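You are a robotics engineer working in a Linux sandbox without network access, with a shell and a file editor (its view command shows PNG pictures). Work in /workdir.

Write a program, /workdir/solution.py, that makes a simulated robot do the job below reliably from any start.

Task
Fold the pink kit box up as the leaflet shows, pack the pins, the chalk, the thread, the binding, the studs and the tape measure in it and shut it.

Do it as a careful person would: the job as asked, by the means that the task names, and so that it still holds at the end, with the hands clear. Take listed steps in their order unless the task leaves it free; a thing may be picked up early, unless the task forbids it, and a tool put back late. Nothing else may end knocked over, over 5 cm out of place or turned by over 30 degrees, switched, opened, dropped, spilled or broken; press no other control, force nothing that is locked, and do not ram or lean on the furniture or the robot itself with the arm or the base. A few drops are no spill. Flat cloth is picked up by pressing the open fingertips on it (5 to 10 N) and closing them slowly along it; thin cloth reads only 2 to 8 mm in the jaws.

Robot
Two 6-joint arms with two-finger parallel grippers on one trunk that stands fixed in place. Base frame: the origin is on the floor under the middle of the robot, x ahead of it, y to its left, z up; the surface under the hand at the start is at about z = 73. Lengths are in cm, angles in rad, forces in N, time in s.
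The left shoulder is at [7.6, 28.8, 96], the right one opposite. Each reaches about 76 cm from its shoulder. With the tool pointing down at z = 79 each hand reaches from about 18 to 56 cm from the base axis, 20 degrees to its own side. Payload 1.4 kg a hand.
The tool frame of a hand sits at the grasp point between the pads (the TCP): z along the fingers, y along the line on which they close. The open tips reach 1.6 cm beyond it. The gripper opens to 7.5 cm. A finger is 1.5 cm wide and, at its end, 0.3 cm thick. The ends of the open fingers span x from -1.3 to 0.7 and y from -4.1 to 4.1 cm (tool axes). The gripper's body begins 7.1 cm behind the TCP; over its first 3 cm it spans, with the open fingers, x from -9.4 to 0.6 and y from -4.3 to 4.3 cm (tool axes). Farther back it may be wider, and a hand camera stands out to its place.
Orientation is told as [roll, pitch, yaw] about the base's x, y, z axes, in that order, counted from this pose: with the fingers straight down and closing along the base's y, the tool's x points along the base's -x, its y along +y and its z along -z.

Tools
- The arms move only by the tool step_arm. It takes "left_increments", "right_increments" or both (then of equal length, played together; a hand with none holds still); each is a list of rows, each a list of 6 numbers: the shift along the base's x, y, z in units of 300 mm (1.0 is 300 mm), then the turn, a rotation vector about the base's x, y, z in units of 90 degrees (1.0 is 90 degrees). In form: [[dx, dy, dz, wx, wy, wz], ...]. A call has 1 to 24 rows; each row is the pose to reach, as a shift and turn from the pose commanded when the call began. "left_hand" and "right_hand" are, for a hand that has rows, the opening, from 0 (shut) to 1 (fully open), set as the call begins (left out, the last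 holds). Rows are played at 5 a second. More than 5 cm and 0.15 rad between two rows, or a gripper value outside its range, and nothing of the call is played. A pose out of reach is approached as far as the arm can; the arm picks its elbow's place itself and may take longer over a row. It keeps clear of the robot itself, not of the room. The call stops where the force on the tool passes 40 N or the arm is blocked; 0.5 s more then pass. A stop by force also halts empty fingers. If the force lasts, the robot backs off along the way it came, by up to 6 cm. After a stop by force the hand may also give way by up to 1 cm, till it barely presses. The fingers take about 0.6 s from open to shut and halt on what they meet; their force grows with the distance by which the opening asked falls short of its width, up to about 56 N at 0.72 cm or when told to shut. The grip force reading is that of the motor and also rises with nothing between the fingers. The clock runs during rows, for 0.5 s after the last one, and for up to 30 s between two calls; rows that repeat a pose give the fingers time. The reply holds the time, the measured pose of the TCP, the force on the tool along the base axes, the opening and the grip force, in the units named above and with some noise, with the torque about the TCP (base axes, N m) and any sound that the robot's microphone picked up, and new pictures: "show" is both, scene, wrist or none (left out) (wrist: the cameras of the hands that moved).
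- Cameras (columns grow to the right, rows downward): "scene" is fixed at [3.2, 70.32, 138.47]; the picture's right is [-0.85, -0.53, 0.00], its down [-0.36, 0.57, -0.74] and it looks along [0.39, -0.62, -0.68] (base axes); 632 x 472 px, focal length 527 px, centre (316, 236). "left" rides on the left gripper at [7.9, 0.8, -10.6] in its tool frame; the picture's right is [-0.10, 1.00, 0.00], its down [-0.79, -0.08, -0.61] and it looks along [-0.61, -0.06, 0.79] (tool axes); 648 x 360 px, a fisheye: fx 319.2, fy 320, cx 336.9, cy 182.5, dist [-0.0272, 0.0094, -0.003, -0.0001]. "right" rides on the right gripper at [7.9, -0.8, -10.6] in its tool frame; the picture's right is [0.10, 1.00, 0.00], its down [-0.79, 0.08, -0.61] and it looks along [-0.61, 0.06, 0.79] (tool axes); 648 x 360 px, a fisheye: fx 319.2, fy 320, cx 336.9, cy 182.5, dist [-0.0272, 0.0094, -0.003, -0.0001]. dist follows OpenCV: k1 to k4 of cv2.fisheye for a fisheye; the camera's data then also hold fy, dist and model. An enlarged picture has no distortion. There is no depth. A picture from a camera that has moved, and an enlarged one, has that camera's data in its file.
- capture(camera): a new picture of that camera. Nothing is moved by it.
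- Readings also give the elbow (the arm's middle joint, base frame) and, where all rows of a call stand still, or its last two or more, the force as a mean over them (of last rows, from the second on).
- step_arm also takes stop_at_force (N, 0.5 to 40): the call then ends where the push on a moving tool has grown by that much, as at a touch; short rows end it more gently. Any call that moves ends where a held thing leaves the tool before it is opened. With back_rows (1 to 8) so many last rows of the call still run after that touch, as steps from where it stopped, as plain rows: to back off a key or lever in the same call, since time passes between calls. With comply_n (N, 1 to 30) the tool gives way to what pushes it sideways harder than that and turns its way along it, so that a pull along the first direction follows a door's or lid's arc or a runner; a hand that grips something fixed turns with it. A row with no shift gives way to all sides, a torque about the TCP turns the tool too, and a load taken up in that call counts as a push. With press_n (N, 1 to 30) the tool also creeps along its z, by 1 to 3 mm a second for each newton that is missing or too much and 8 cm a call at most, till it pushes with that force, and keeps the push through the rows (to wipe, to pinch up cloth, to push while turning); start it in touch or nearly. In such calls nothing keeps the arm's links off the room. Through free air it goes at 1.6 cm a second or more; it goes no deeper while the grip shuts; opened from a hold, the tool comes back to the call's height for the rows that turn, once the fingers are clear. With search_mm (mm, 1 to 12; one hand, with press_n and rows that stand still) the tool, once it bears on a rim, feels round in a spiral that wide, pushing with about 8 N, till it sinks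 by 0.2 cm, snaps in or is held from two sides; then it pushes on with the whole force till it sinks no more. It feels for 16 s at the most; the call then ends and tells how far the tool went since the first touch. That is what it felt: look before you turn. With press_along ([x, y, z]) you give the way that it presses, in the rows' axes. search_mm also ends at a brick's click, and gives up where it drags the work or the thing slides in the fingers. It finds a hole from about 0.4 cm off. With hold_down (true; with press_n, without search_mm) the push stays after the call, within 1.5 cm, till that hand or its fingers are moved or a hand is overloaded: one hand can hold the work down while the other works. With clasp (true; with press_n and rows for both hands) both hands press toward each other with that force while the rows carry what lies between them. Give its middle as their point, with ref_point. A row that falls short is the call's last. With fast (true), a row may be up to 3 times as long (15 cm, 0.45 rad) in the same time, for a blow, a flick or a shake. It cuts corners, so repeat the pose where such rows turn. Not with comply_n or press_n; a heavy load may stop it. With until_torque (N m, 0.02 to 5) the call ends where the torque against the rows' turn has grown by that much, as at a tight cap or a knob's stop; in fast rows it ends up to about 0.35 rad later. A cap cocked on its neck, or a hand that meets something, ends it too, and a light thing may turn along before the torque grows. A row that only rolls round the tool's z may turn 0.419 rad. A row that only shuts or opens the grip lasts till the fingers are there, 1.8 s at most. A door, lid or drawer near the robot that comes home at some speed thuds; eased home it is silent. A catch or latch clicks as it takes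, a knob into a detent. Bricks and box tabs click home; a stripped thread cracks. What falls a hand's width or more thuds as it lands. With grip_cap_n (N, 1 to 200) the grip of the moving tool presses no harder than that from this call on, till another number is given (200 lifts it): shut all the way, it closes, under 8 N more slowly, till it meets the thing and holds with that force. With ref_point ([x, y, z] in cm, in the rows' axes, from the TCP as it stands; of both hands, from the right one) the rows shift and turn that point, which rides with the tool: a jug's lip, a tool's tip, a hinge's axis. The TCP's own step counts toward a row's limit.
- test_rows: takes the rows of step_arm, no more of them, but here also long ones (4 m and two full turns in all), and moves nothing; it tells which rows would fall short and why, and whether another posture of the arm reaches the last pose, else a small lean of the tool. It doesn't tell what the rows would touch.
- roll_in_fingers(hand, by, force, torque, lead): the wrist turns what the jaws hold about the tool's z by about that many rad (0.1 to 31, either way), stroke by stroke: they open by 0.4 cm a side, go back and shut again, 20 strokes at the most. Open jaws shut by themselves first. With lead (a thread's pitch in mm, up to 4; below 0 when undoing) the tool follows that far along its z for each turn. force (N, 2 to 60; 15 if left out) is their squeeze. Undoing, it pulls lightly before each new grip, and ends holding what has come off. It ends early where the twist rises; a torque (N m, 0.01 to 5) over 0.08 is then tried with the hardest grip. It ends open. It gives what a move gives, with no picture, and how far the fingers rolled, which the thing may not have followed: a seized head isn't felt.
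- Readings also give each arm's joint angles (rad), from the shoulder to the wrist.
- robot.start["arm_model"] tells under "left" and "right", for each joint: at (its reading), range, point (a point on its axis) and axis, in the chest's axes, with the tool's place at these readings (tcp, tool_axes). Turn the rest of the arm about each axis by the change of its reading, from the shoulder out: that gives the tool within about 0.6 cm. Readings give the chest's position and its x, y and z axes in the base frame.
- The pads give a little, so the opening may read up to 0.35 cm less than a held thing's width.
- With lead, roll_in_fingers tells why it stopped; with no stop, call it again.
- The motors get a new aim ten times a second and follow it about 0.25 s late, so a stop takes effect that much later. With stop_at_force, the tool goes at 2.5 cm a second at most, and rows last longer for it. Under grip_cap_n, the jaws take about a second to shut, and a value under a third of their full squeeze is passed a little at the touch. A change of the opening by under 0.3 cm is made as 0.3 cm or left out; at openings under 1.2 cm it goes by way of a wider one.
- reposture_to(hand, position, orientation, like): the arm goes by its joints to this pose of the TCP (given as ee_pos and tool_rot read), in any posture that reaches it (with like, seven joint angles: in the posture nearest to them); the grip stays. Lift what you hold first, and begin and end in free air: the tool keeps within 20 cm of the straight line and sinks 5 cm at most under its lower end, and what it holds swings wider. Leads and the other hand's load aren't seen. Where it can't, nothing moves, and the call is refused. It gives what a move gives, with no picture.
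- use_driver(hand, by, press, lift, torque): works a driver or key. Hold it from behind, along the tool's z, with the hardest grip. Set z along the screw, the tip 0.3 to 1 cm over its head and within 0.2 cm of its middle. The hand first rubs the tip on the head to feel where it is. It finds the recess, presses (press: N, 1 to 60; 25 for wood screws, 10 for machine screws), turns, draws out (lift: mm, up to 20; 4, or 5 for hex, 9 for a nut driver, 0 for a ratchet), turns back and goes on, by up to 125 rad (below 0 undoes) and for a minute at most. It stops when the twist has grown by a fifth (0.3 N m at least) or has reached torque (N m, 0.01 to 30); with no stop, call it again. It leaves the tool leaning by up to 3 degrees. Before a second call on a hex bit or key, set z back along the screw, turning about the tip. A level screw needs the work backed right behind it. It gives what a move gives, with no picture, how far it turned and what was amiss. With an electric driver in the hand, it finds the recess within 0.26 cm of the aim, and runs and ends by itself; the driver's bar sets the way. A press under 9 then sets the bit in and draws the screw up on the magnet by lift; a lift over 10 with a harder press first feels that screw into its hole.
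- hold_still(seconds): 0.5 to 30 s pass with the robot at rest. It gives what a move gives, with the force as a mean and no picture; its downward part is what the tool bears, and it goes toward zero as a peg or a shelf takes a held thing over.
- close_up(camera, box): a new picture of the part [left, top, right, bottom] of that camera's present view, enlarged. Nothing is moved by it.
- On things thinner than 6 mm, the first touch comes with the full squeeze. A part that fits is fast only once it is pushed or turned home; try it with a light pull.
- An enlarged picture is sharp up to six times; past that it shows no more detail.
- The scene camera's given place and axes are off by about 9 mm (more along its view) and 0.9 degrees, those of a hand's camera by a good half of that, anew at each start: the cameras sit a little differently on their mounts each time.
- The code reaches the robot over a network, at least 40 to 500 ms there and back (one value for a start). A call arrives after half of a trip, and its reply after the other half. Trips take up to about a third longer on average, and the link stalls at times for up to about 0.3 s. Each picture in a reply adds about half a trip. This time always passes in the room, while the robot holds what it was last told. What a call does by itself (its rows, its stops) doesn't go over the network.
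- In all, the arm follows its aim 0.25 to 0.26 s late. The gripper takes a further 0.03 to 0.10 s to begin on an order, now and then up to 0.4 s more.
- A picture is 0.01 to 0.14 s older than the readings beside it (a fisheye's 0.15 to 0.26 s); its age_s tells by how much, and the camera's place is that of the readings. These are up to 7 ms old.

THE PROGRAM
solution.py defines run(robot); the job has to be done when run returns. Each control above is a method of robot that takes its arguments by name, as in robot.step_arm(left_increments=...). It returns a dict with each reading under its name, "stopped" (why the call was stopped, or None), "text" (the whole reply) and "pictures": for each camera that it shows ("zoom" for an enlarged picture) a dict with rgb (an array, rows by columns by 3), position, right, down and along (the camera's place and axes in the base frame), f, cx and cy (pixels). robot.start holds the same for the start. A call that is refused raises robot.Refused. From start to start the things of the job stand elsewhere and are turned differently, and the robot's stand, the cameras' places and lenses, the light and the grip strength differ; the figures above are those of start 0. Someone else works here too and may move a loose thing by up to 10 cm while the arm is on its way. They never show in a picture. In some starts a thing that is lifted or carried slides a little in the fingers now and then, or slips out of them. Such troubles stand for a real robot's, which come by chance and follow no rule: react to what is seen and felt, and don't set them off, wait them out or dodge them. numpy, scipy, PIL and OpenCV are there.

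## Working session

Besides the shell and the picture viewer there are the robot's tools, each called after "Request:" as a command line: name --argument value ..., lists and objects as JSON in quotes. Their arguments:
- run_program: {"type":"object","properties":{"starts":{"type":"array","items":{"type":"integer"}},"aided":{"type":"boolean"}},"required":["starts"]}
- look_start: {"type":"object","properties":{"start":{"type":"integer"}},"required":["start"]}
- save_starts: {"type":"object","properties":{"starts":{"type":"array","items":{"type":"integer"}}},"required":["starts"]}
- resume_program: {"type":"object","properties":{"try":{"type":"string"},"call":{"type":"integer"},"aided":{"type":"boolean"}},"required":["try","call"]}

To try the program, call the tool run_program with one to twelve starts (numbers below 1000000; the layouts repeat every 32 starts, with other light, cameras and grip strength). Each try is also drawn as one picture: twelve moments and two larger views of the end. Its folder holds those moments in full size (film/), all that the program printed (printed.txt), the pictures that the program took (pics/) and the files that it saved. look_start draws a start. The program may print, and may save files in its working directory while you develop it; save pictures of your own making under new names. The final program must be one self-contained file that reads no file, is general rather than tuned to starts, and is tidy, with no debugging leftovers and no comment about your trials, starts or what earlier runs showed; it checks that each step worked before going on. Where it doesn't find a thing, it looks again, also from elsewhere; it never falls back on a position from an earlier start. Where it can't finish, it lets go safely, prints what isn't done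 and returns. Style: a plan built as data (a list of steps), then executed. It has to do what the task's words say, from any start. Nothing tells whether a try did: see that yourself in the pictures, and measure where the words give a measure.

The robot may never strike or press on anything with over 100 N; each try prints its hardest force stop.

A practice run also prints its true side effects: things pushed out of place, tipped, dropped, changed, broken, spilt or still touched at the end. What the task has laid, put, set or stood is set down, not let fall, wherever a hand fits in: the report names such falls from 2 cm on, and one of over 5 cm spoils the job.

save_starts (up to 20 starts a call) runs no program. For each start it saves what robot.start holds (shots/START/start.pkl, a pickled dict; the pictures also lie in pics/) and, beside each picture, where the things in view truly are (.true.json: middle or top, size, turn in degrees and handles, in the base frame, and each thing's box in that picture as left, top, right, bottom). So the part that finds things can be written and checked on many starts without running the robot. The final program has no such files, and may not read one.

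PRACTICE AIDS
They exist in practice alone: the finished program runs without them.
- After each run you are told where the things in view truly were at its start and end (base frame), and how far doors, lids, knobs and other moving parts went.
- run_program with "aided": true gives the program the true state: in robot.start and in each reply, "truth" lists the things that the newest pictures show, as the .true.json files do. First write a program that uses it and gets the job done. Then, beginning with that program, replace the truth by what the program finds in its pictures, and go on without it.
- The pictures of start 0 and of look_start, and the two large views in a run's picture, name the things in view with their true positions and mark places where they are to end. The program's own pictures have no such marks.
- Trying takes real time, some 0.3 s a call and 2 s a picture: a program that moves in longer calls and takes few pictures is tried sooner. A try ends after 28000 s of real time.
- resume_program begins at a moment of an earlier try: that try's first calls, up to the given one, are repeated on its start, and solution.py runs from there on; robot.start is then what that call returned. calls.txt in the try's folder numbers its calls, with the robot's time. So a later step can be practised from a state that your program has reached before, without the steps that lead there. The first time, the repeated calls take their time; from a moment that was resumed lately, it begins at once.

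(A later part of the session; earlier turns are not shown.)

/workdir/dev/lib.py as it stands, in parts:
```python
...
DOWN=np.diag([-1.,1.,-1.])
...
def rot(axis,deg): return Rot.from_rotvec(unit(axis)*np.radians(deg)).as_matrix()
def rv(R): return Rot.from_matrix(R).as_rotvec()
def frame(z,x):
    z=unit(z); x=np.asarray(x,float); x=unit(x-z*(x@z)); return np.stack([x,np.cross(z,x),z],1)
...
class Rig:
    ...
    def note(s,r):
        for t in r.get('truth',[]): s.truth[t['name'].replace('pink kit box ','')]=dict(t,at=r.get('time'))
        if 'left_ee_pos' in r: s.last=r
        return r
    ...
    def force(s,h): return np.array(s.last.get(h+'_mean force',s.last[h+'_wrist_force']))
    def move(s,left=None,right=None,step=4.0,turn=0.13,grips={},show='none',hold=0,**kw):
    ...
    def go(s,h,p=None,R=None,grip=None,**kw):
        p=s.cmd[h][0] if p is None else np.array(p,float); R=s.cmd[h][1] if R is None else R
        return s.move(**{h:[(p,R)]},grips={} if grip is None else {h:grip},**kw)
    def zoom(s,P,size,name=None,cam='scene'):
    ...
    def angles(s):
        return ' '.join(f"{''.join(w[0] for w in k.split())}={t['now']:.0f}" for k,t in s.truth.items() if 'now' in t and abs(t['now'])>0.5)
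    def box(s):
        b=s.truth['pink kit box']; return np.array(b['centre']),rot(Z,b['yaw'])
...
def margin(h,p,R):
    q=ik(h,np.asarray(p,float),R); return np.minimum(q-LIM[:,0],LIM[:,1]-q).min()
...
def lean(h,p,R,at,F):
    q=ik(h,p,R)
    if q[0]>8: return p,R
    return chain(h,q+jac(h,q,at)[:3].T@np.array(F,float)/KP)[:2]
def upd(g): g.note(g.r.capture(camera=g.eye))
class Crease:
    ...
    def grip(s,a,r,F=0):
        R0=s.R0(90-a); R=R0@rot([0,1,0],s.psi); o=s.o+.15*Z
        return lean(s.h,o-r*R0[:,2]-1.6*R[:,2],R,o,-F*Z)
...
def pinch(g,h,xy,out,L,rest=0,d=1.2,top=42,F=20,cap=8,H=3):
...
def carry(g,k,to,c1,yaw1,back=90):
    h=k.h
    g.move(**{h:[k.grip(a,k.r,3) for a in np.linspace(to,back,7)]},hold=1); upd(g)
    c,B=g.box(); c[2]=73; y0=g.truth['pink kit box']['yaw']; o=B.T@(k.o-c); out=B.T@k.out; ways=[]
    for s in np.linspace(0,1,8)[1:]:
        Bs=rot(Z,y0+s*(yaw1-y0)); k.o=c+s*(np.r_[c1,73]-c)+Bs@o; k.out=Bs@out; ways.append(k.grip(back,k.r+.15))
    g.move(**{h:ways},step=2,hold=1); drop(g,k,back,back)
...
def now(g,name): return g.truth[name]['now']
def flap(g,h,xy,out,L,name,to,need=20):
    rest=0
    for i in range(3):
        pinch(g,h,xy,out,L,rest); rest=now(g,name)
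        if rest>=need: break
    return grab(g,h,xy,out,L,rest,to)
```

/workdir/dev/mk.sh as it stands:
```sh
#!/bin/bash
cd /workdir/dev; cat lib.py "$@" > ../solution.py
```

Request:
run_program --starts '[28]' --aided true

```text
start 28: the program ran to its end; ended at 135 s after 96 calls; force stops 0; side effects: none; picture: runs/023_start28/film.png
truly, at the start (base frame, cm): pink kit box middle [32.7, 8.0, 73.1], turned -87.0 degrees; pins middle [40.3, -15.1, 74.8], turned -32.0 degrees; pink kit box inside top [32.9, 8.1, 73.3], turned -87.0 degrees; chalk middle [42.8, -28.0, 74.7], turned -42.0 degrees; thread middle [29.7, -29.7, 74.8], turned -28.0 degrees; binding middle [37.5, -35.3, 74.8], turned -39.0 degrees; studs middle [48.1, -20.7, 74.8], turned -36.0 degrees; tape measure middle [35.2, -22.5, 74.8], turned -36.0 degrees; pink kit box front wall middle [22.2, 7.4, 73.1], turned to -0.0 degrees (shut 90.0, open 0.0); pink kit box right front ear middle [22.8, -5.6, 73.1], turned to -0.0 degrees (shut 90.0, open 0.0); small work board middle [38.9, -25.2, 73.4], turned -36.0 degrees; pink kit box right side middle [33.5, -5.0, 73.1], turned to 0.0 degrees (shut 90.0, open 0.0); pink kit box wall top middle [19.4, 7.3, 73.1], turned to -0.0 degrees (shut 90.0, open 0.0); pink kit box inner wall middle [16.7, 7.1, 73.1], turned to -0.0 degrees (shut 90.0, open 0.0); pink kit box back wall middle [43.3, 8.7, 73.1], turned to -0.0 degrees (shut 90.0, open 0.0); pink kit box right back ear middle [44.0, -4.4, 73.1], turned to 0.0 degrees (shut 90.0, open 0.0)
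truly, at the end (base frame, cm): pink kit box middle [34.4, 13.1, 73.1], turned -114.0 degrees; pins middle [40.3, -15.1, 74.8], turned -32.0 degrees; pink kit box inside top [34.6, 13.1, 73.3], turned -114.0 degrees; chalk middle [42.8, -28.0, 74.7], turned -42.0 degrees; thread middle [29.7, -29.7, 74.8], turned -28.0 degrees; binding middle [37.5, -35.3, 74.8], turned -39.0 degrees; studs middle [48.1, -20.7, 74.8], turned -36.0 degrees; tape measure middle [35.2, -22.5, 74.8], turned -36.0 degrees; pink kit box right side middle [29.2, 1.5, 74.3], turned to 29.5 degrees (shut 90.0, open 0.0); pink kit box right back ear middle [38.8, -2.8, 74.4], turned to 0.7 degrees (shut 90.0, open 0.0); pink kit box right front ear middle [19.4, 6.0, 74.3], turned to 0.0 degrees (shut 90.0, open 0.0); pink kit box back wall middle [44.1, 8.7, 73.2], turned to 0.1 degrees (shut 90.0, open 0.0); pink kit box front wall middle [24.8, 17.5, 73.2], turned to 0.2 degrees (shut 90.0, open 0.0); pink kit box wall top middle [22.3, 18.6, 73.2], turned to -0.0 degrees (shut 90.0, open 0.0); pink kit box right lid wing middle [48.5, -6.5, 73.2], turned to 0.0 degrees (shut 90.0, open 0.0); pink kit box inner wall middle [19.9, 19.7, 73.2], turned to -0.0 degrees (shut 90.0, open 0.0)
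truly, parts that move: pink kit box front wall turns from 90 (shut) to 0 (open) degrees: -0 at the start, -0 to 0.2 on the way, 0.2 at the end; pink kit box right front ear turns from 90 (shut) to 0 (open) degrees: -0 at the start, -0 to -0 on the way, 0 at the end; pink kit box right side turns from 90 (shut) to 0 (open) degrees: 0 at the start, 0 to 64.6 on the way, 29.5 at the end; pink kit box wall top turns from 90 (shut) to 0 (open) degrees: -0 at the start, -0 to -0 on the way, -0 at the end; pink kit box inner wall turns from 90 (shut) to 0 (open) degrees: -0 at the start, -0 to -0 on the way, -0 at the end; pink kit box back wall turns from 90 (shut) to 0 (open) degrees: -0 at the start, -0 to 0.1 on the way, 0.1 at the end; pink kit box right back ear turns from 90 (shut) to 0 (open) degrees: 0 at the start, 0 to 0.7 on the way, 0.7 at the end; pink kit box left front ear turns from 90 (shut) to 0 (open) degrees: -0 at the start, -0 to -0 on the way, 0 at the end

rolled u=-1.26 v=-0.09 t=39 w=3.61 G=0.1 Fo=3.8 Fz=16.5 | [34.0, 12.5] -114.0 rbe=1 ls=67
let u=-3.56 v=8.10 t=0 w=6.82 G=0.0 Fo=-1.9 Fz=0.3 | [34.0, 12.5] -114.0 rbe=1 ls=67
margin 0.81 -1 0
squeeze u=-0.93 v=0.27 t=-2 w=5.94 G=10.1 Fo=3.7 Fz=19.6 | [34.2, 12.8] -114.0 rs=1 rbe=1 ls=67
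rolled u=-1.33 v=-0.13 t=39 w=3.61 G=0.1 Fo=2.6 Fz=15.9 | [34.2, 12.8] -114.0 rs=6 rbe=1 ls=67
let u=-3.52 v=7.91 t=0 w=6.81 G=0.0 Fo=-2.8 Fz=0.4 | [34.2, 12.8] -114.0 rs=6 rbe=1 ls=67
margin 0.81 -1 0
squeeze u=-1.01 v=0.29 t=-3 w=6.0 G=9.8 Fo=5.6 Fz=19.3 | [34.4, 13.1] -114.0 rs=8 rbe=1 ls=67
rolled u=-1.43 v=-0.09 t=40 w=5.19 G=5.8 Fo=4.7 Fz=17.7 | [34.4, 13.1] -114.0 rs=65 rbe=1 ls=67
let u=-3.44 v=8.25 t=0 w=6.8 G=0.1 Fo=-1.6 Fz=-0.2 | [34.4, 13.1] -114.0 rs=30 rbe=1 ls=66
margin 0.19 -1 -10
["left hand out of reach, approached as far as the arm can: row 1 (row 1: the arm would meet the robot's body; short by 2.5 cm and 0.0 rad)"]
["left hand out of reach, approached as far as the arm can: row 1 (row 1: the arm would meet the robot's body; short by 0.5 cm and 0.0 rad)"]
under u=3.76 v=6.05 t=-39 w=2.8 G=0.1 Fo=-0.1 Fz=-0.2 | [34.4, 13.1] -114.0 rs=30 rbe=1 ls=66
["left hand out of reach, approached as far as the arm can: row 1 (row 1: the arm would meet the robot's body; short by 0.7 cm and 0.0 rad)"]
near u=4.24 v=5.48 t=-39 w=1.4 G=0.1 Fo=0.2 Fz=-0.1 | [34.4, 13.1] -114.0 rs=30 rbe=1 ls=66
["left hand out of reach, approached as far as the arm can: row 1 (row 1: the arm would meet the robot's body; short by 0.3 cm and 0.0 rad)"]
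grip u=4.93 v=5.11 t=-39 w=0.0 G=5.1 Fo=-1.8 Fz=0.5 | [34.4, 13.1] -114.0 rs=30 rbe=1 ls=66
["left hand out of reach, approached as far as the arm can: row 1 (row 1: the arm would meet the robot's body; short by 0.4 cm and 0.017 rad)"]
align u=4.93 v=5.11 t=-39 w=0.0 G=5.0 Fo=-2.4 Fz=0.0 | [34.4, 13.1] -114.0 rs=30 rbe=1 ls=66
["left hand out of reach, approached as far as the arm can: row 1 (row 1: the arm would meet the robot's body; short by 0.4 cm and 0.017 rad)"]
over u=4.94 v=5.11 t=-39 w=0.0 G=5.0 Fo=-1.8 Fz=0.8 | [34.4, 13.1] -114.0 rs=30 rbe=1 ls=66
['left hand out of reach, approached as far as the arm can: row 4 (row 4: joint 4 at its end (1 is at the shoulder); short by 0.5 cm and 0.07 rad)']
['left hand out of reach, approached as far as the arm can: row 1 (row 1: joint 4 at its end (1 is at the shoulder); short by 1.9 cm and 0.0 rad)']
clear u=4.27 v=8.23 t=-45 w=3.0 G=0.1 Fo=4.1 Fz=-1.5 | [34.4, 13.1] -114.0 rs=30 rbe=1 ls=66
```

```bash
cd /workdir; head -22 runs/023*/printed.txt | cut -c1-150
```

```text
margin 0.42 1 0
squeeze u=-0.05 v=-0.03 t=-1 w=4.88 G=9.8 Fo=3.2 Fz=17.7 | [32.7, 8.4] -87.0 
rolled u=-0.63 v=0.16 t=42 w=4.64 G=5.4 Fo=7.8 Fz=18.0 | [32.7, 8.4] -87.0 ls=47
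let u=-3.47 v=7.93 t=0 w=6.84 G=0.1 Fo=1.2 Fz=-0.2 | [32.7, 8.3] -87.0 ls=19
margin 0.43 1 0
squeeze u=-0.00 v=-0.03 t=-1 w=4.64 G=6.9 Fo=3.3 Fz=19.1 | [32.6, 8.8] -87.0 ls=19
rolled u=-0.36 v=0.21 t=42 w=4.13 G=6.0 Fo=6.9 Fz=18.8 | [32.6, 8.8] -87.0 ls=66
let u=-3.46 v=7.89 t=1 w=6.83 G=0.0 Fo=-1.6 Fz=-1.3 | [32.6, 8.6] -87.0 ls=32
margin 0.33 1 0
under u=0.82 v=2.40 t=-40 w=2.83 G=0.1 Fo=0.7 Fz=-0.8 | [32.6, 8.6] -87.0 ls=32
near u=1.79 v=1.73 t=-40 w=1.39 G=0.1 Fo=-0.5 Fz=1.2 | [32.7, 8.0] -87.0 ls=32
grip u=2.05 v=1.99 t=-42 w=0.21 G=49.8 Fo=-1.1 Fz=2.4 | [32.7, 8.2] -87.0 ls=44
align u=1.78 v=2.04 t=-40 w=0.2 G=50.0 Fo=3.4 Fz=4.6 | [32.7, 8.1] -86.0 ls=46
over u=-2.89 v=2.63 t=40 w=0.2 G=50.1 Fo=-1.5 Fz=9.7 | [32.8, 8.4] -87.0 ls=130
clear u=-1.49 v=7.73 t=-0 w=3.0 G=0.0 Fo=-0.7 Fz=-2.0 | [33.8, 12.3] -114.0 ls=67
margin 0.81 -1 0
squeeze u=-0.86 v=0.27 t=-2 w=6.03 G=10.5 Fo=4.8 Fz=19.5 | [34.0, 12.5] -114.0 rs=1 rbe=1 ls=67
rolled u=-1.26 v=-0.09 t=39 w=3.61 G=0.1 Fo=3.8 Fz=16.5 | [34.0, 12.5] -114.0 rbe=1 ls=67
let u=-3.56 v=8.10 t=0 w=6.82 G=0.0 Fo=-1.9 Fz=0.3 | [34.0, 12.5] -114.0 rbe=1 ls=67
margin 0.81 -1 0
squeeze u=-0.93 v=0.27 t=-2 w=5.94 G=10.1 Fo=3.7 Fz=19.6 | [34.2, 12.8] -114.0 rs=1 rbe=1 ls=67
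rolled u=-1.33 v=-0.13 t=39 w=3.61 G=0.1 Fo=2.6 Fz=15.9 | [34.2, 12.8] -114.0 rs=6 rbe=1 ls=67
```

View /workdir/runs/023_start28/film.png

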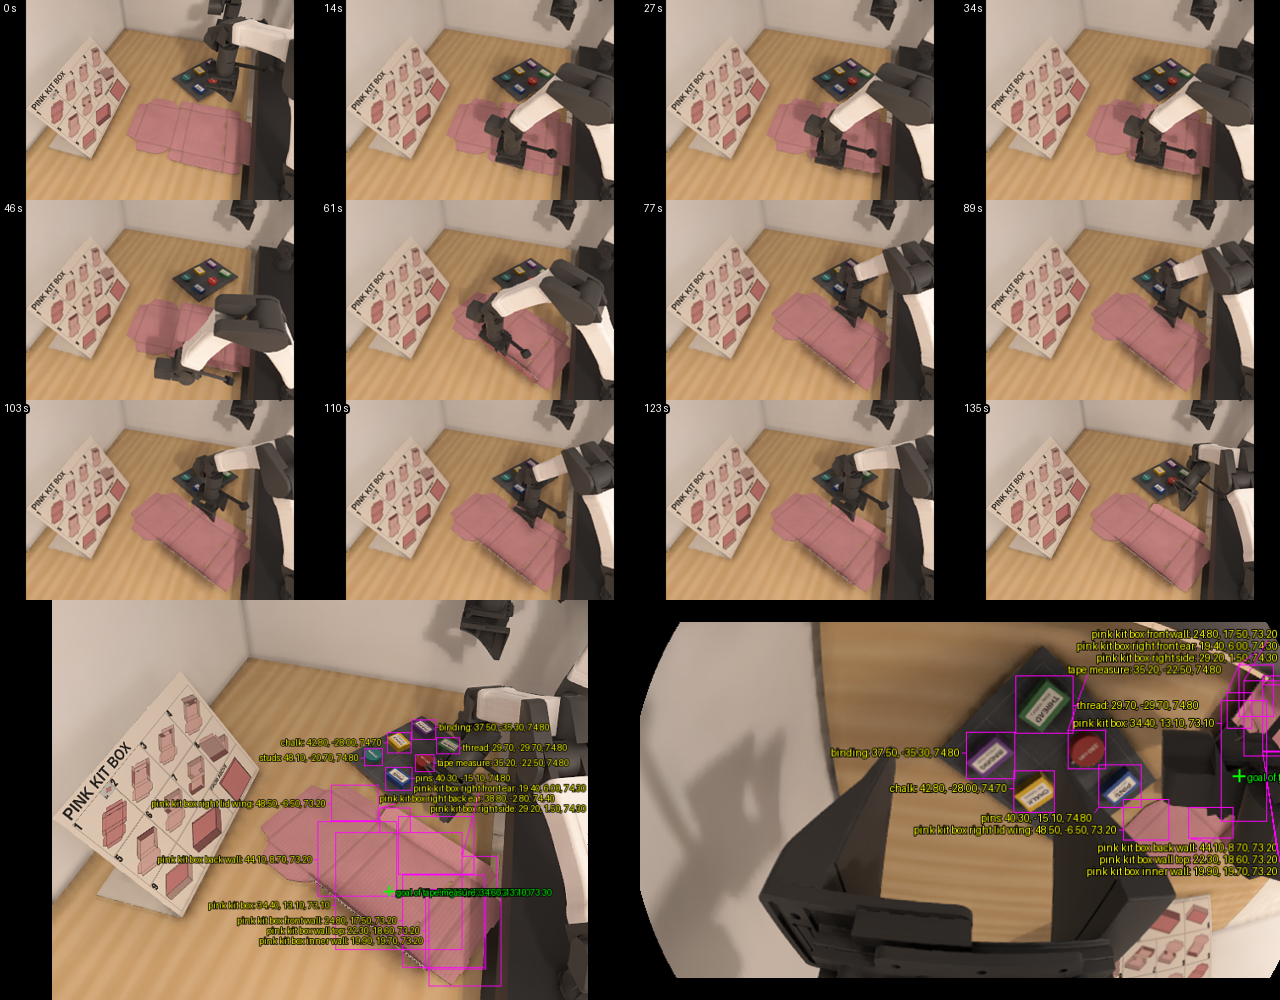

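```bash
cd /workdir/dev
cat > e12.py <<'EOF'
def main(g):
    g.go('right',[25,-38,100.],DOWN)
    k=flap(g,'left',(-10.65,0),(-1,0),4.82,'left side',70); h='left'; a0=70
    for to,wait in((70,0),(80,0),(90,0),(90,20),(100,0),(110,0),(125,0),(140,0),(148,0),(148,25)):
        g.move(left=[k.grip(a0,k.r,3)],grips={h:0},hold=4)
        g.move(left=[k.grip(a,k.r,4) for a in np.linspace(a0,to,10)],hold=1)
        if wait: g.r.hold_still(seconds=wait)
        upd(g); top=now(g,'left side'); M=g.last['left_moment'][0]; Fz=g.force(h)
        a0=max(50,top*.6)
        g.move(left=[k.grip(a,k.r,3) for a in np.linspace(to,a0,10)],hold=1)
        g.move(left=[k.grip(a0,k.r)],grips={h:.4},hold=2); upd(g); print(to,wait,'max',top,'M',M,Fz,'rest',now(g,'left side'))
    g.r.hold_still(seconds=30); upd(g); print(now(g,'left side'))
EOF
./mk.sh e12.py
```

```text
(no output)
```

Request:
run_program --starts '[28]' --aided true

```text
start 28: the program ran to its end; ended at 219 s after 101 calls; force stops 0; side effects: none; picture: runs/024_start28/film.png
truly, at the start (base frame, cm): pink kit box middle [32.7, 8.0, 73.1], turned -87.0 degrees; pins middle [40.3, -15.1, 74.8], turned -32.0 degrees; pink kit box inside top [32.9, 8.1, 73.3], turned -87.0 degrees; chalk middle [42.8, -28.0, 74.7], turned -42.0 degrees; thread middle [29.7, -29.7, 74.8], turned -28.0 degrees; binding middle [37.5, -35.3, 74.8], turned -39.0 degrees; studs middle [48.1, -20.7, 74.8], turned -36.0 degrees; tape measure middle [35.2, -22.5, 74.8], turned -36.0 degrees; pink kit box front wall middle [22.2, 7.4, 73.1], turned to -0.0 degrees (shut 90.0, open 0.0); pink kit box right front ear middle [22.8, -5.6, 73.1], turned to -0.0 degrees (shut 90.0, open 0.0); small work board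 middle [38.9, -25.2, 73.4], turned -36.0 degrees; pink kit box right side middle [33.5, -5.0, 73.1], turned to 0.0 degrees (shut 90.0, open 0.0); pink kit box wall top middle [19.4, 7.3, 73.1], turned to -0.0 degrees (shut 90.0, open 0.0); pink kit box inner wall middle [16.7, 7.1, 73.1], turned to -0.0 degrees (shut 90.0, open 0.0); pink kit box back wall middle [43.3, 8.7, 73.1], turned to -0.0 degrees (shut 90.0, open 0.0); pink kit box right back ear middle [44.0, -4.4, 73.1], turned to 0.0 degrees (shut 90.0, open 0.0)
truly, at the end (base frame, cm): pink kit box middle [32.5, 8.6, 73.2], turned -87.0 degrees; pins middle [40.3, -15.1, 74.8], turned -32.0 degrees; pink kit box inside top [32.6, 8.6, 73.3], turned -87.0 degrees; chalk middle [42.8, -28.0, 74.7], turned -42.0 degrees; thread middle [29.7, -29.7, 74.8], turned -28.0 degrees; binding middle [37.5, -35.3, 74.8], turned -39.0 degrees; studs middle [48.1, -20.7, 74.8], turned -36.0 degrees; tape measure middle [35.2, -22.5, 74.8], turned -36.0 degrees; pink kit box left side middle [31.9, 19.4, 75.6], turned to 84.9 degrees (shut 90.0, open 0.0); pink kit box left back ear middle [42.3, 20.4, 75.5], turned to -7.5 degrees (shut 90.0, open 0.0); pink kit box left front ear middle [21.1, 19.2, 75.5], turned to -7.1 degrees (shut 90.0, open 0.0); pink kit box back wall middle [43.0, 9.2, 73.2], turned to -0.1 degrees (shut 90.0, open 0.0); pink kit box front wall middle [21.9, 8.0, 73.2], turned to 0.1 degrees (shut 90.0, open 0.0); pink kit box wall top middle [19.2, 7.9, 73.2], turned to 0.1 degrees (shut 90.0, open 0.0); pink kit box inner wall middle [16.5, 7.7, 73.2], turned to -0.0 degrees (shut 90.0, open 0.0); pink kit box left lid wing middle [52.7, 21.8, 73.2], turned to 0.1 degrees (shut 90.0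, open 0.0)
truly, parts that move: pink kit box front wall turns from 90 (shut) to 0 (open) degrees: -0 at the start, -0.1 to 0.5 on the way, 0.1 at the end; pink kit box right front ear turns from 90 (shut) to 0 (open) degrees: -0 at the start, -0 to -0 on the way, -0 at the end; pink kit box right side turns from 90 (shut) to 0 (open) degrees: 0 at the start, 0 to 0.3 on the way, 0.3 at the end; pink kit box wall top turns from 90 (shut) to 0 (open) degrees: -0 at the start, -0 to 0.1 on the way, 0.1 at the end; pink kit box inner wall turns from 90 (shut) to 0 (open) degrees: -0 at the start, -0 to -0 on the way, -0 at the end; pink kit box back wall turns from 90 (shut) to 0 (open) degrees: -0 at the start, -0.6 to 0.5 on the way, -0.1 at the end; pink kit box right back ear turns from 90 (shut) to 0 (open) degrees: 0 at the start, 0 to 0 on the way, 0 at the end; pink kit box left front ear turns from 90 (shut) to 0 (open) degrees: -0 at the start, -18.2 to -0 on the way, -7.1 at the end
margin 0.42 1 0
squeeze u=-0.39 v=-0.02 t=-1 w=5.19 G=6.8 Fo=2.4 Fz=17.7 | [32.7, 8.3] -87.0 
rolled u=-0.74 v=0.16 t=40 w=3.54 G=0.1 Fo=6.1 Fz=16.5 | [32.7, 8.2] -87.0 ls=6
let u=-3.33 v=7.89 t=1 w=6.84 G=0.1 Fo=0.5 Fz=-1.7 | [32.7, 8.2] -87.0 ls=6
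margin 0.42 1 0
squeeze u=-0.07 v=-0.02 t=-1 w=4.95 G=8.4 Fo=2.7 Fz=19.2 | [32.6, 8.6] -87.0 ls=6
rolled u=-0.32 v=0.22 t=42 w=4.34 G=10.1 Fo=6.6 Fz=18.4 | [32.6, 8.6] -87.0 ls=51
let u=-3.47 v=7.92 t=0 w=6.84 G=0.1 Fo=-1.0 Fz=-1.5 | [32.6, 8.5] -87.0 ls=23
margin 0.81 1 0
under u=1.37 v=2.07 t=-40 w=2.84 G=0.1 Fo=0.7 Fz=-0.8 | [32.6, 8.5] -87.0 ls=23
near u=2.38 v=1.37 t=-40 w=1.36 G=0.1 Fo=-0.4 Fz=1.3 | [32.8, 7.7] -87.0 ls=23
grip u=2.21 v=2.00 t=-44 w=0.23 G=49.8 Fo=-0.0 Fz=3.4 | [32.8, 7.7] -86.0 ls=40
align u=1.87 v=2.27 t=-41 w=0.22 G=50.0 Fo=2.9 Fz=4.1 | [32.8, 7.7] -86.0 ls=45
over u=0.72 v=3.22 t=-22 w=0.21 G=50.1 Fo=2.6 Fz=7.6 | [32.8, 7.6] -87.0 ls=64
70 0 max 64.3 M -0.27 [-1.16  2.17  7.91] rest 34.8
80 0 max 74.6 M -0.29 [-4.   3.   8.9] rest 38.8
90 0 max 85.0 M -0.19 [-1.5  0.7  8.3] rest 43.5
90 20 max 85.6 M -0.29 [-2.6  2.8  6.6] rest 49.4
100 0 max 96.5 M -0.09 [-4.6  0.4  8.1] rest 52.3
110 0 max 106.8 M -0.06 [-3.   0.6  3.9] rest 56.9
125 0 max 122.7 M -0.04 [-2.8  0.4  8. ] rest 64.6
140 0 max 137.6 M -0.13 [-3.4  1.7  5.7] rest 72.4
148 0 max 141.7 M -0.57 [-3.5  3.4  7.1] rest 77.9
148 25 max 144.0 M -0.63 [-1.8  3.3  7.3] rest 84.9
84.9
```

```bash
cd /workdir/dev
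cat > e13.py <<'EOF'
import re
def main(g):
    g.go('right',[25,-45,105.],DOWN)
    p0,R0=g.cmd['left']
    first=True
    for name,R in(('cam-back',DOWN),('cam-left',rot(Z,-90)@DOWN),('cam-right',rot(Z,90)@DOWN)):
      for y in(-5,10,25,40,50):
        s=''
        for z in(75,80,85,90,95):
            rows=[[float(v) for v in np.r_[(np.array([x,y,z])-p0)/30,rv(R@R0.T)/(np.pi/2)]] for x in range(32,8,-1)]
            r=g.r.test_rows(left_increments=rows)
            if first: print(r.keys(),r['text'][:600]); first=False
            m=re.search(r'row (\d+): ([^;]*)',r['text'])
            s+=f"  z{z}:"+(f"{33-int(m.group(1))} {m.group(2)[-10:]}" if m else 'ok')
        print(name,y,s)
EOF
./mk.sh e13.py
```

```text
(no output)
```

Request:
run_program --starts '[28]' --aided true

```text
start 28: the program ran to its end; ended at 0 s after 0 calls; force stops 0; side effects: none; picture: runs/025_start28/film.png
truly, at the start (base frame, cm): pink kit box middle [32.7, 8.0, 73.1], turned -87.0 degrees; pins middle [40.3, -15.1, 74.8], turned -32.0 degrees; pink kit box inside top [32.9, 8.1, 73.3], turned -87.0 degrees; chalk middle [42.8, -28.0, 74.7], turned -42.0 degrees; thread middle [29.7, -29.7, 74.8], turned -28.0 degrees; binding middle [37.5, -35.3, 74.8], turned -39.0 degrees; studs middle [48.1, -20.7, 74.8], turned -36.0 degrees; tape measure middle [35.2, -22.5, 74.8], turned -36.0 degrees; pink kit box front wall middle [22.2, 7.4, 73.1], turned to -0.0 degrees (shut 90.0, open 0.0); pink kit box right front ear middle [22.8, -5.6, 73.1], turned to -0.0 degrees (shut 90.0, open 0.0); small work board middle [38.9, -25.2, 73.4], turned -36.0 degrees; pink kit box right side middle [33.5, -5.0, 73.1], turned to 0.0 degrees (shut 90.0, open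 0.0); pink kit box wall top middle [19.4, 7.3, 73.1], turned to -0.0 degrees (shut 90.0, open 0.0); pink kit box inner wall middle [16.7, 7.1, 73.1], turned to -0.0 degrees (shut 90.0, open 0.0); pink kit box back wall middle [43.3, 8.7, 73.1], turned to -0.0 degrees (shut 90.0, open 0.0); pink kit box right back ear middle [44.0, -4.4, 73.1], turned to 0.0 degrees (shut 90.0, open 0.0)
truly, at the end (base frame, cm): pink kit box middle [32.7, 8.0, 73.1], turned -87.0 degrees; pins middle [40.3, -15.1, 74.8], turned -32.0 degrees; pink kit box inside top [32.9, 8.1, 73.3], turned -87.0 degrees; chalk middle [42.8, -28.0, 74.7], turned -42.0 degrees; thread middle [29.7, -29.7, 74.8], turned -28.0 degrees; binding middle [37.5, -35.3, 74.8], turned -39.0 degrees; studs middle [48.1, -20.7, 74.8], turned -36.0 degrees; tape measure middle [35.2, -22.5, 74.8], turned -36.0 degrees; pink kit box front wall middle [22.2, 7.4, 73.1], turned to -0.0 degrees (shut 90.0, open 0.0); pink kit box right front ear middle [22.8, -5.6, 73.1], turned to -0.0 degrees (shut 90.0, open 0.0); small work board middle [38.9, -25.2, 73.4], turned -36.0 degrees; pink kit box right side middle [33.5, -5.0, 73.1], turned to 0.0 degrees (shut 90.0, open 0.0); pink kit box wall top middle [19.4, 7.3, 73.1], turned to -0.0 degrees (shut 90.0, open 0.0); pink kit box inner wall middle [16.7, 7.1, 73.1], turned to -0.0 degrees (shut 90.0, open 0.0); pink kit box back wall middle [43.3, 8.7, 73.1], turned to -0.0 degrees (shut 90.0, open 0.0); pink kit box right back ear middle [44.0, -4.4, 73.1], turned to 0.0 degrees (shut 90.0, open 0.0)
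truly, parts that move: pink kit box front wall turns from 90 (shut) to 0 (open) degrees: -0 at the start, -0 to -0 on the way, -0 at the end; pink kit box right front ear turns from 90 (shut) to 0 (open) degrees: -0 at the start, -0 to -0 on the way, -0 at the end; pink kit box right side turns from 90 (shut) to 0 (open) degrees: 0 at the start, 0 to 0 on the way, 0 at the end; pink kit box wall top turns from 90 (shut) to 0 (open) degrees: -0 at the start, -0 to -0 on the way, -0 at the end; pink kit box inner wall turns from 90 (shut) to 0 (open) degrees: -0 at the start, -0 to -0 on the way, -0 at the end; pink kit box back wall turns from 90 (shut) to 0 (open) degrees: -0 at the start, -0 to -0 on the way, -0 at the end; pink kit box right back ear turns from 90 (shut) to 0 (open) degrees: 0 at the start, 0 to 0 on the way, 0 at the end
LIMIT right [ 25. -45. 105.] [-0.57  0.05  1.49  1.6   1.57 -0.57]
QUIT
```

```bash
cd /workdir/dev; sed -i 's/\[25,-45,105.\]/[28,-48,98.]/' e13.py; ./mk.sh e13.py
```

```text
(no output)
```

Request:
run_program --starts '[28]'

```text
start 28: the program ran to its end; ended at 9 s after 76 calls; force stops 0; side effects: none; picture: runs/026_start28/film.png
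truly, at the start (base frame, cm): pink kit box middle [32.7, 8.0, 73.1], turned -87.0 degrees; pins middle [40.3, -15.1, 74.8], turned -32.0 degrees; pink kit box inside top [32.9, 8.1, 73.3], turned -87.0 degrees; chalk middle [42.8, -28.0, 74.7], turned -42.0 degrees; thread middle [29.7, -29.7, 74.8], turned -28.0 degrees; binding middle [37.5, -35.3, 74.8], turned -39.0 degrees; studs middle [48.1, -20.7, 74.8], turned -36.0 degrees; tape measure middle [35.2, -22.5, 74.8], turned -36.0 degrees; pink kit box front wall middle [22.2, 7.4, 73.1], turned to -0.0 degrees (shut 90.0, open 0.0); pink kit box right front ear middle [22.8, -5.6, 73.1], turned to -0.0 degrees (shut 90.0, open 0.0); small work board middle [38.9, -25.2, 73.4], turned -36.0 degrees; pink kit box right side middle [33.5, -5.0, 73.1], turned to 0.0 degrees (shut 90.0, open 0.0); pink kit box wall top middle [19.4, 7.3, 73.1], turned to -0.0 degrees (shut 90.0, open 0.0); pink kit box inner wall middle [16.7, 7.1, 73.1], turned to -0.0 degrees (shut 90.0, open 0.0); pink kit box back wall middle [43.3, 8.7, 73.1], turned to -0.0 degrees (shut 90.0, open 0.0); pink kit box right back ear middle [44.0, -4.4, 73.1], turned to 0.0 degrees (shut 90.0, open 0.0)
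truly, at the end (base frame, cm): pink kit box middle [32.7, 8.0, 73.1], turned -87.0 degrees; pins middle [40.3, -15.1, 74.8], turned -32.0 degrees; pink kit box inside top [32.9, 8.1, 73.3], turned -87.0 degrees; chalk middle [42.8, -28.0, 74.7], turned -42.0 degrees; thread middle [29.7, -29.7, 74.8], turned -28.0 degrees; binding middle [37.5, -35.3, 74.8], turned -39.0 degrees; studs middle [48.1, -20.7, 74.8], turned -36.0 degrees; tape measure middle [35.2, -22.5, 74.8], turned -36.0 degrees; pink kit box front wall middle [22.2, 7.4, 73.1], turned to -0.0 degrees (shut 90.0, open 0.0); pink kit box right front ear middle [22.8, -5.6, 73.1], turned to -0.0 degrees (shut 90.0, open 0.0); pink kit box right side middle [33.5, -5.0, 73.1], turned to 0.0 degrees (shut 90.0, open 0.0); pink kit box wall top middle [19.4, 7.3, 73.1], turned to -0.0 degrees (shut 90.0, open 0.0); pink kit box inner wall middle [16.7, 7.1, 73.1], turned to -0.0 degrees (shut 90.0, open 0.0); pink kit box back wall middle [43.3, 8.7, 73.1], turned to -0.0 degrees (shut 90.0, open 0.0); pink kit box right back ear middle [44.0, -4.4, 73.1], turned to 0.0 degrees (shut 90.0, open 0.0); pink kit box left front ear middle [21.2, 20.4, 73.1], turned to -0.0 degrees (shut 90.0, open 0.0)
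truly, parts that move: pink kit box front wall turns from 90 (shut) to 0 (open) degrees: -0 at the start, -0 to -0 on the way, -0 at the end; pink kit box right front ear turns from 90 (shut) to 0 (open) degrees: -0 at the start, -0 to -0 on the way, -0 at the end; pink kit box right side turns from 90 (shut) to 0 (open) degrees: 0 at the start, 0 to 0 on the way, 0 at the end; pink kit box wall top turns from 90 (shut) to 0 (open) degrees: -0 at the start, -0 to -0 on the way, -0 at the end; pink kit box inner wall turns from 90 (shut) to 0 (open) degrees: -0 at the start, -0 to -0 on the way, -0 at the end; pink kit box back wall turns from 90 (shut) to 0 (open) degrees: -0 at the start, -0 to -0 on the way, -0 at the end; pink kit box right back ear turns from 90 (shut) to 0 (open) degrees: 0 at the start, 0 to 0 on the way, 0 at the end; pink kit box left front ear turns from 90 (shut) to 0 (open) degrees: -0 at the start, -0 to -0 on the way, -0 at the end
dict_keys(['stopped', 'text', 'left hand would fall short', 'pictures']) left hand would fall short: row 8, 9, 10, 11, 12, 13, 14, 15, 16, 17, 18, 19, 20, 21, 22, 23, 24 (row 8: the arm would meet the robot's body; short by 0.5 cm and 0.0 rad; no clear posture reaches the last pose from here)
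cam-back -5   z75:25 bot's body  z80:16 bot's body  z85:16 bot's body  z90:ok  z95:ok
cam-back 10   z75:25 bot's body  z80:16 bot's body  z85:16 bot's body  z90:ok  z95:ok
cam-back 25   z75:25 bot's body  z80:20 bot's body  z85:21 bot's body  z90:18 bot's body  z95:13 bot's body
cam-back 40   z75:25 bot's body  z80:16 bot's body  z85:16 bot's body  z90:12 bot's body  z95:10 bot's body
cam-back 50   z75:ok  z80:ok  z85:ok  z90:ok  z95:ok
cam-left -5   z75:22 bot's body  z80:22 bot's body  z85:20 bot's body  z90:ok  z95:32  shoulder)
cam-left 10   z75:22 bot's body  z80:22 bot's body  z85:20 bot's body  z90:ok  z95:ok
cam-left 25   z75:22 bot's body  z80:22 bot's body  z85:20 bot's body  z90:17 bot's body  z95:15 bot's body
cam-left 40   z75:22 bot's body  z80:22 bot's body  z85:20 bot's body  z90:18 bot's body  z95:16 bot's body
cam-left 50   z75:32  shoulder)  z80:32  shoulder)  z85:32  shoulder)  z90:32  shoulder)  z95:32  shoulder)
cam-right -5   z75:32  shoulder)  z80:32  shoulder)  z85:32  shoulder)  z90:32  shoulder)  z95:32  shoulder)
cam-right 10   z75:32  shoulder)  z80:32  shoulder)  z85:32  shoulder)  z90:32  shoulder)  z95:32  shoulder)
cam-right 25   z75:22 bot's body  z80:22 bot's body  z85:20 bot's body  z90:19 bot's body  z95:17 bot's body
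cam-right 40   z75:22 bot's body  z80:22 bot's body  z85:20 bot's body  z90:11 bot's body  z95:ok
cam-right 50   z75:18 bot's body  z80:ok  z85:ok  z90:ok  z95:ok
```

```bash
cd /workdir/dev
cat >> lib.py <<'EOF'
def dwell(g,s): g.note(g.r.hold_still(seconds=s))
def state(g,tag,*hs):
    upd(g); b=g.truth['pink kit box']; print(tag,*[f'{h[0]}F{g.force(h)} w={g.last[h+"_grip_width"]}' for h in hs],b['centre'],b['yaw'],b['tilt'],g.angles())
def leaning(az,tilt,roll):
    e=rot(Z,az)@[1,0,0]; z=-Z*np.cos(np.radians(tilt))+e*np.sin(np.radians(tilt)); return frame(z,-e)@rot(Z,roll)
def holder(g,h,xy,az,tilt,roll,F=22):
    c,B=g.box(); c[2]=73.3; at=c+B@[*xy,0]; R=leaning(az,tilt,roll); p=at-1.6*R[:,2]
    g.move(**{h:[(p+[0,0,9],R)]},grips={h:0}); g.move(**{h:[(p+[0,0,1.4],R)]})
    g.move(**{h:[(p+[0,0,.2],R),lean(h,p,R,at,[0,0,-F])]},step=.6,hold=1); g.held=h,p,R,at
def unhold(g,park=None):
    h,p,R,at=g.held; g.move(**{h:[(p,R),(p+[0,0,9],R)]},step=2)
    if park is not None: g.go(h,park,DOWN)
def ear(g,h,sx,sy,side,to=145,r=3.2,depth=2.6,wait=10):
    c,B=g.box(); c[2]=73.15; a=np.radians(side)
    up=B@[sx*np.cos(a),0,np.sin(a)]; inn=B@[-sx*np.sin(a),0,np.cos(a)]; fw=B@[0,sy,0]; o=c+B@[sx*10.65,sy*7.82,0]
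    def P(psi,s,z=0):
        d=fw*np.cos(np.radians(psi))+inn*np.sin(np.radians(psi)); return o+d*r+up*(4.64-depth+1.6+z),frame(-up,s*d)
    m,s=max((min(margin(h,*P(x,s)) for x in(0,70,to)),s) for s in(1,-1)); print('margin',m)
    g.move(**{h:[P(0,s,5)]},grips={h:.4}); g.move(**{h:[P(0,s)]},step=1.5)
    g.move(**{h:[P(0,s)]},grips={h:0},grip_cap_n=25,hold=4); state(g,'grip',h)
    g.move(**{h:[P(x,s) for x in np.linspace(0,to,20)]},hold=1); dwell(g,wait); state(g,'over',h)
    g.move(**{h:[P(x,s) for x in np.linspace(to,.56*to,9)]},hold=1)
    g.move(**{h:[P(.56*to,s)]},grips={h:.3},hold=2); g.move(**{h:[P(.56*to,s,6)]}); state(g,'clear',h)
EOF
cat > e14.py <<'EOF'
def main(g):
    g.go('right',[25,-38,100.],DOWN)
    k=flap(g,'left',(-10.65,0),(-1,0),4.82,'left side',146); dwell(g,25); carry(g,k,146,(40,16),-115,85)
    k=flap(g,'left',(10.65,0),(1,0),4.82,'right side',146); dwell(g,25); carry(g,k,146,(38,27),-175,85)
    holder(g,'right',(0,18),60,25,0)
    ear(g,'left',1,-1,now(g,'right side')); ear(g,'left',-1,-1,now(g,'left side'))
    unhold(g); g.zoom([38,30,75],45,'z0')
EOF
./mk.sh e14.py
```

```text
(no output)
```

Request:
run_program --starts '[28]' --aided true

```text
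start 28: the program ran to its end; ended at 212 s after 105 calls; force stops 0; side effects: kit box lid is still touched; picture: runs/027_start28/film.png
truly, at the start (base frame, cm): pink kit box middle [32.7, 8.0, 73.1], turned -87.0 degrees; pins middle [40.3, -15.1, 74.8], turned -32.0 degrees; pink kit box inside top [32.9, 8.1, 73.3], turned -87.0 degrees; chalk middle [42.8, -28.0, 74.7], turned -42.0 degrees; thread middle [29.7, -29.7, 74.8], turned -28.0 degrees; binding middle [37.5, -35.3, 74.8], turned -39.0 degrees; studs middle [48.1, -20.7, 74.8], turned -36.0 degrees; tape measure middle [35.2, -22.5, 74.8], turned -36.0 degrees; pink kit box front wall middle [22.2, 7.4, 73.1], turned to -0.0 degrees (shut 90.0, open 0.0); pink kit box right front ear middle [22.8, -5.6, 73.1], turned to -0.0 degrees (shut 90.0, open 0.0); small work board middle [38.9, -25.2, 73.4], turned -36.0 degrees; pink kit box right side middle [33.5, -5.0, 73.1], turned to 0.0 degrees (shut 90.0, open 0.0); pink kit box wall top middle [19.4, 7.3, 73.1], turned to -0.0 degrees (shut 90.0, open 0.0); pink kit box inner wall middle [16.7, 7.1, 73.1], turned to -0.0 degrees (shut 90.0, open 0.0); pink kit box back wall middle [43.3, 8.7, 73.1], turned to -0.0 degrees (shut 90.0, open 0.0); pink kit box right back ear middle [44.0, -4.4, 73.1], turned to 0.0 degrees (shut 90.0, open 0.0)
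truly, at the end (base frame, cm): pink kit box middle [37.7, 26.7, 73.2], turned -175.0 degrees; pink kit box inside top [37.7, 26.5, 73.3], turned -175.0 degrees; chalk middle [42.8, -28.0, 74.7], turned -42.0 degrees; binding middle [37.5, -35.3, 74.8], turned -39.0 degrees; studs middle [48.1, -20.7, 74.8], turned -36.0 degrees; pink kit box lid middle [39.4, 6.2, 73.1], turned to 0.2 degrees (shut 90.0, open 0.0); pink kit box right side middle [26.9, 25.8, 75.6], turned to 86.1 degrees (shut 90.0, open 0.0); pink kit box back wall middle [38.6, 16.2, 73.2], turned to -0.3 degrees (shut 90.0, open 0.0); pink kit box lid flap middle [40.2, -3.4, 73.1], turned to 0.1 degrees (shut 90.0, open 0.0); pink kit box right front ear middle [25.6, 36.5, 75.5], turned to -7.8 degrees (shut 90.0, open 0.0); pink kit box right lid wing middle [27.4, 4.9, 73.1], turned to 0.1 degrees (shut 90.0, open 0.0); pink kit box left lid wing middle [51.4, 6.9, 73.2], turned to 0.2 degrees (shut 90.0, open 0.0); pink kit box right back ear middle [27.4, 15.3, 75.5], turned to -8.0 degrees (shut 90.0, open 0.0); pink kit box left back ear middle [49.9, 17.2, 75.5], turned to -5.6 degrees (shut 90.0, open 0.0); pink kit box front wall middle [36.8, 37.3, 73.2], turned to 0.9 degrees (shut 90.0, open 0.0); pink kit box wall top middle [36.6, 40.0, 73.2], turned to 0.0 degrees (shut 90.0, open 0.0)
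truly, parts that move: pink kit box front wall turns from 90 (shut) to 0 (open) degrees: -0 at the start, -0 to 2.2 on the way, 0.9 at the end; pink kit box right front ear turns from 90 (shut) to 0 (open) degrees: -0 at the start, -18.8 to 0.2 on the way, -7.8 at the end; pink kit box right side turns from 90 (shut) to 0 (open) degrees: 0 at the start, 0 to 144.3 on the way, 86.1 at the end; pink kit box wall top turns from 90 (shut) to 0 (open) degrees: -0 at the start, -0 to -0 on the way, 0 at the end; pink kit box inner wall turns from 90 (shut) to 0 (open) degrees: -0 at the start, -0 to -0 on the way, -0 at the end; pink kit box back wall turns from 90 (shut) to 0 (open) degrees: -0 at the start, -1.4 to 0.1 on the way, -0.3 at the end; pink kit box right back ear turns from 90 (shut) to 0 (open) degrees: 0 at the start, -19.2 to 0.1 on the way, -8 at the end; pink kit box left front ear turns from 90 (shut) to 0 (open) degrees: -0 at the start, -16.3 to -0 on the way, -5.3 at the end
 0.42 1 0
squeeze u=-0.25 v=-0.01 t=-1 w=4.91 G=6.9 Fo=2.6 Fz=19.4 | [32.6, 8.6] -87.0 ls=18
rolled u=-0.54 v=0.18 t=41 w=4.21 G=6.3 Fo=6.2 Fz=20.3 | [32.7, 8.4] -87.0 ls=63
let u=-3.45 v=7.89 t=0 w=6.81 G=0.1 Fo=-2.8 Fz=-0.7 | [32.6, 8.4] -87.0 ls=29
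margin 0.19 1 -10
under u=0.80 v=2.47 t=-40 w=2.82 G=0.3 Fo=0.8 Fz=-0.6 | [32.7, 8.3] -87.0 ls=29
near u=1.82 v=1.60 t=-40 w=1.42 G=0.0 Fo=-0.4 Fz=-0.5 | [32.7, 7.7] -86.0 ls=30
grip u=1.90 v=1.88 t=-43 w=0.22 G=49.8 Fo=-1.8 Fz=2.5 | [32.6, 7.9] -87.0 ls=44
align u=1.65 v=1.97 t=-41 w=0.21 G=50.2 Fo=3.0 Fz=3.5 | [32.7, 7.9] -86.0 ls=46
over u=-2.93 v=2.07 t=53 w=0.25 G=50.7 Fo=2.1 Fz=9.3 | [32.9, 8.7] -87.0 lfe=-6 ls=141 lbe=-6
clear u=-0.96 v=7.71 t=-6 w=3.01 G=0.0 Fo=-0.7 Fz=-0.4 | [38.2, 14.1] -114.0 lfe=-5 ls=80 lbe=-6
margin 0.8 -1 0
squeeze u=-0.98 v=0.22 t=-3 w=6.03 G=11.0 Fo=4.0 Fz=19.4 | [38.3, 14.3] -114.0 rs=1 lfe=-5 ls=80 lbe=-6
rolled u=-1.34 v=-0.19 t=39 w=3.65 G=0.0 Fo=2.9 Fz=16.2 | [38.3, 14.3] -114.0 lfe=-5 ls=80 lbe=-6
let u=-3.46 v=8.17 t=1 w=6.85 G=0.1 Fo=0.5 Fz=-1.6 | [38.3, 14.3] -114.0 lfe=-5 ls=80 lbe=-6
margin 0.8 -1 0
squeeze u=-0.63 v=0.24 t=-2 w=5.56 G=10.9 Fo=4.5 Fz=19.2 | [38.6, 14.6] -114.0 rs=1 lfe=-5 ls=80 lbe=-6
rolled u=-1.03 v=-0.17 t=39 w=3.62 G=0.0 Fo=4.6 Fz=14.9 | [38.6, 14.6] -114.0 rs=8 lfe=-5 ls=80 lbe=-6
let u=-3.50 v=7.86 t=0 w=6.82 G=0.1 Fo=-0.1 Fz=-1.3 | [38.6, 14.6] -114.0 rs=8 lfe=-5 ls=80 lbe=-6
margin 0.8 -1 0
squeeze u=-0.65 v=0.23 t=-2 w=5.56 G=9.2 Fo=4.7 Fz=19.0 | [38.8, 14.9] -114.0 rs=9 lfe=-5 ls=80 lbe=-6
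rolled u=-0.76 v=-0.15 t=41 w=4.39 G=5.3 Fo=2.6 Fz=16.6 | [39.2, 15.5] -114.0 rs=49 lfe=-5 ls=80 lbe=-6
let u=-3.51 v=8.08 t=0 w=6.79 G=0.0 Fo=-1.5 Fz=0.1 | [39.2, 15.6] -115.0 rs=21 lfe=-5 ls=80 lbe=-6
margin 0.33 -1 -10
under u=2.12 v=2.52 t=-39 w=2.79 G=0.0 Fo=3.8 Fz=0.9 | [39.2, 15.6] -115.0 rs=21 lfe=-5 ls=80 lbe=-6
near u=2.63 v=1.70 t=-40 w=1.39 G=0.4 Fo=-1.6 Fz=-0.2 | [39.6, 16.2] -115.0 rs=20 lfe=-5 ls=80 lbe=-6
grip u=2.36 v=2.69 t=-44 w=0.23 G=50.1 Fo=-0.6 Fz=4.4 | [40.0, 16.3] -116.0 rs=45 lfe=-5 ls=80 lbe=-6
align u=1.96 v=2.80 t=-41 w=0.23 G=49.7 Fo=3.5 Fz=4.3 | [40.1, 16.3] -117.0 rs=48 lfe=-5 ls=80 lbe=-6
over u=-3.21 v=1.32 t=53 w=0.28 G=49.6 Fo=3.2 Fz=9.8 | [39.8, 16.8] -113.0 rfe=-8 rs=142 rbe=-8 lfe=-5 ls=80 lbe=-6
clear u=-0.66 v=8.07 t=-5 w=3.02 G=0.1 Fo=0.8 Fz=-2.8 | [37.7, 26.7] -175.0 fw=1 rfe=-8 rs=86 rbe=-8 lfe=-5 ls=80 lbe=-6
margin 0.44747852834730084
LIMIT left [25.81 31.31 82.15] [-0.15 -0.23  2.71  0.68  1.47  3.13]
QUIT
```

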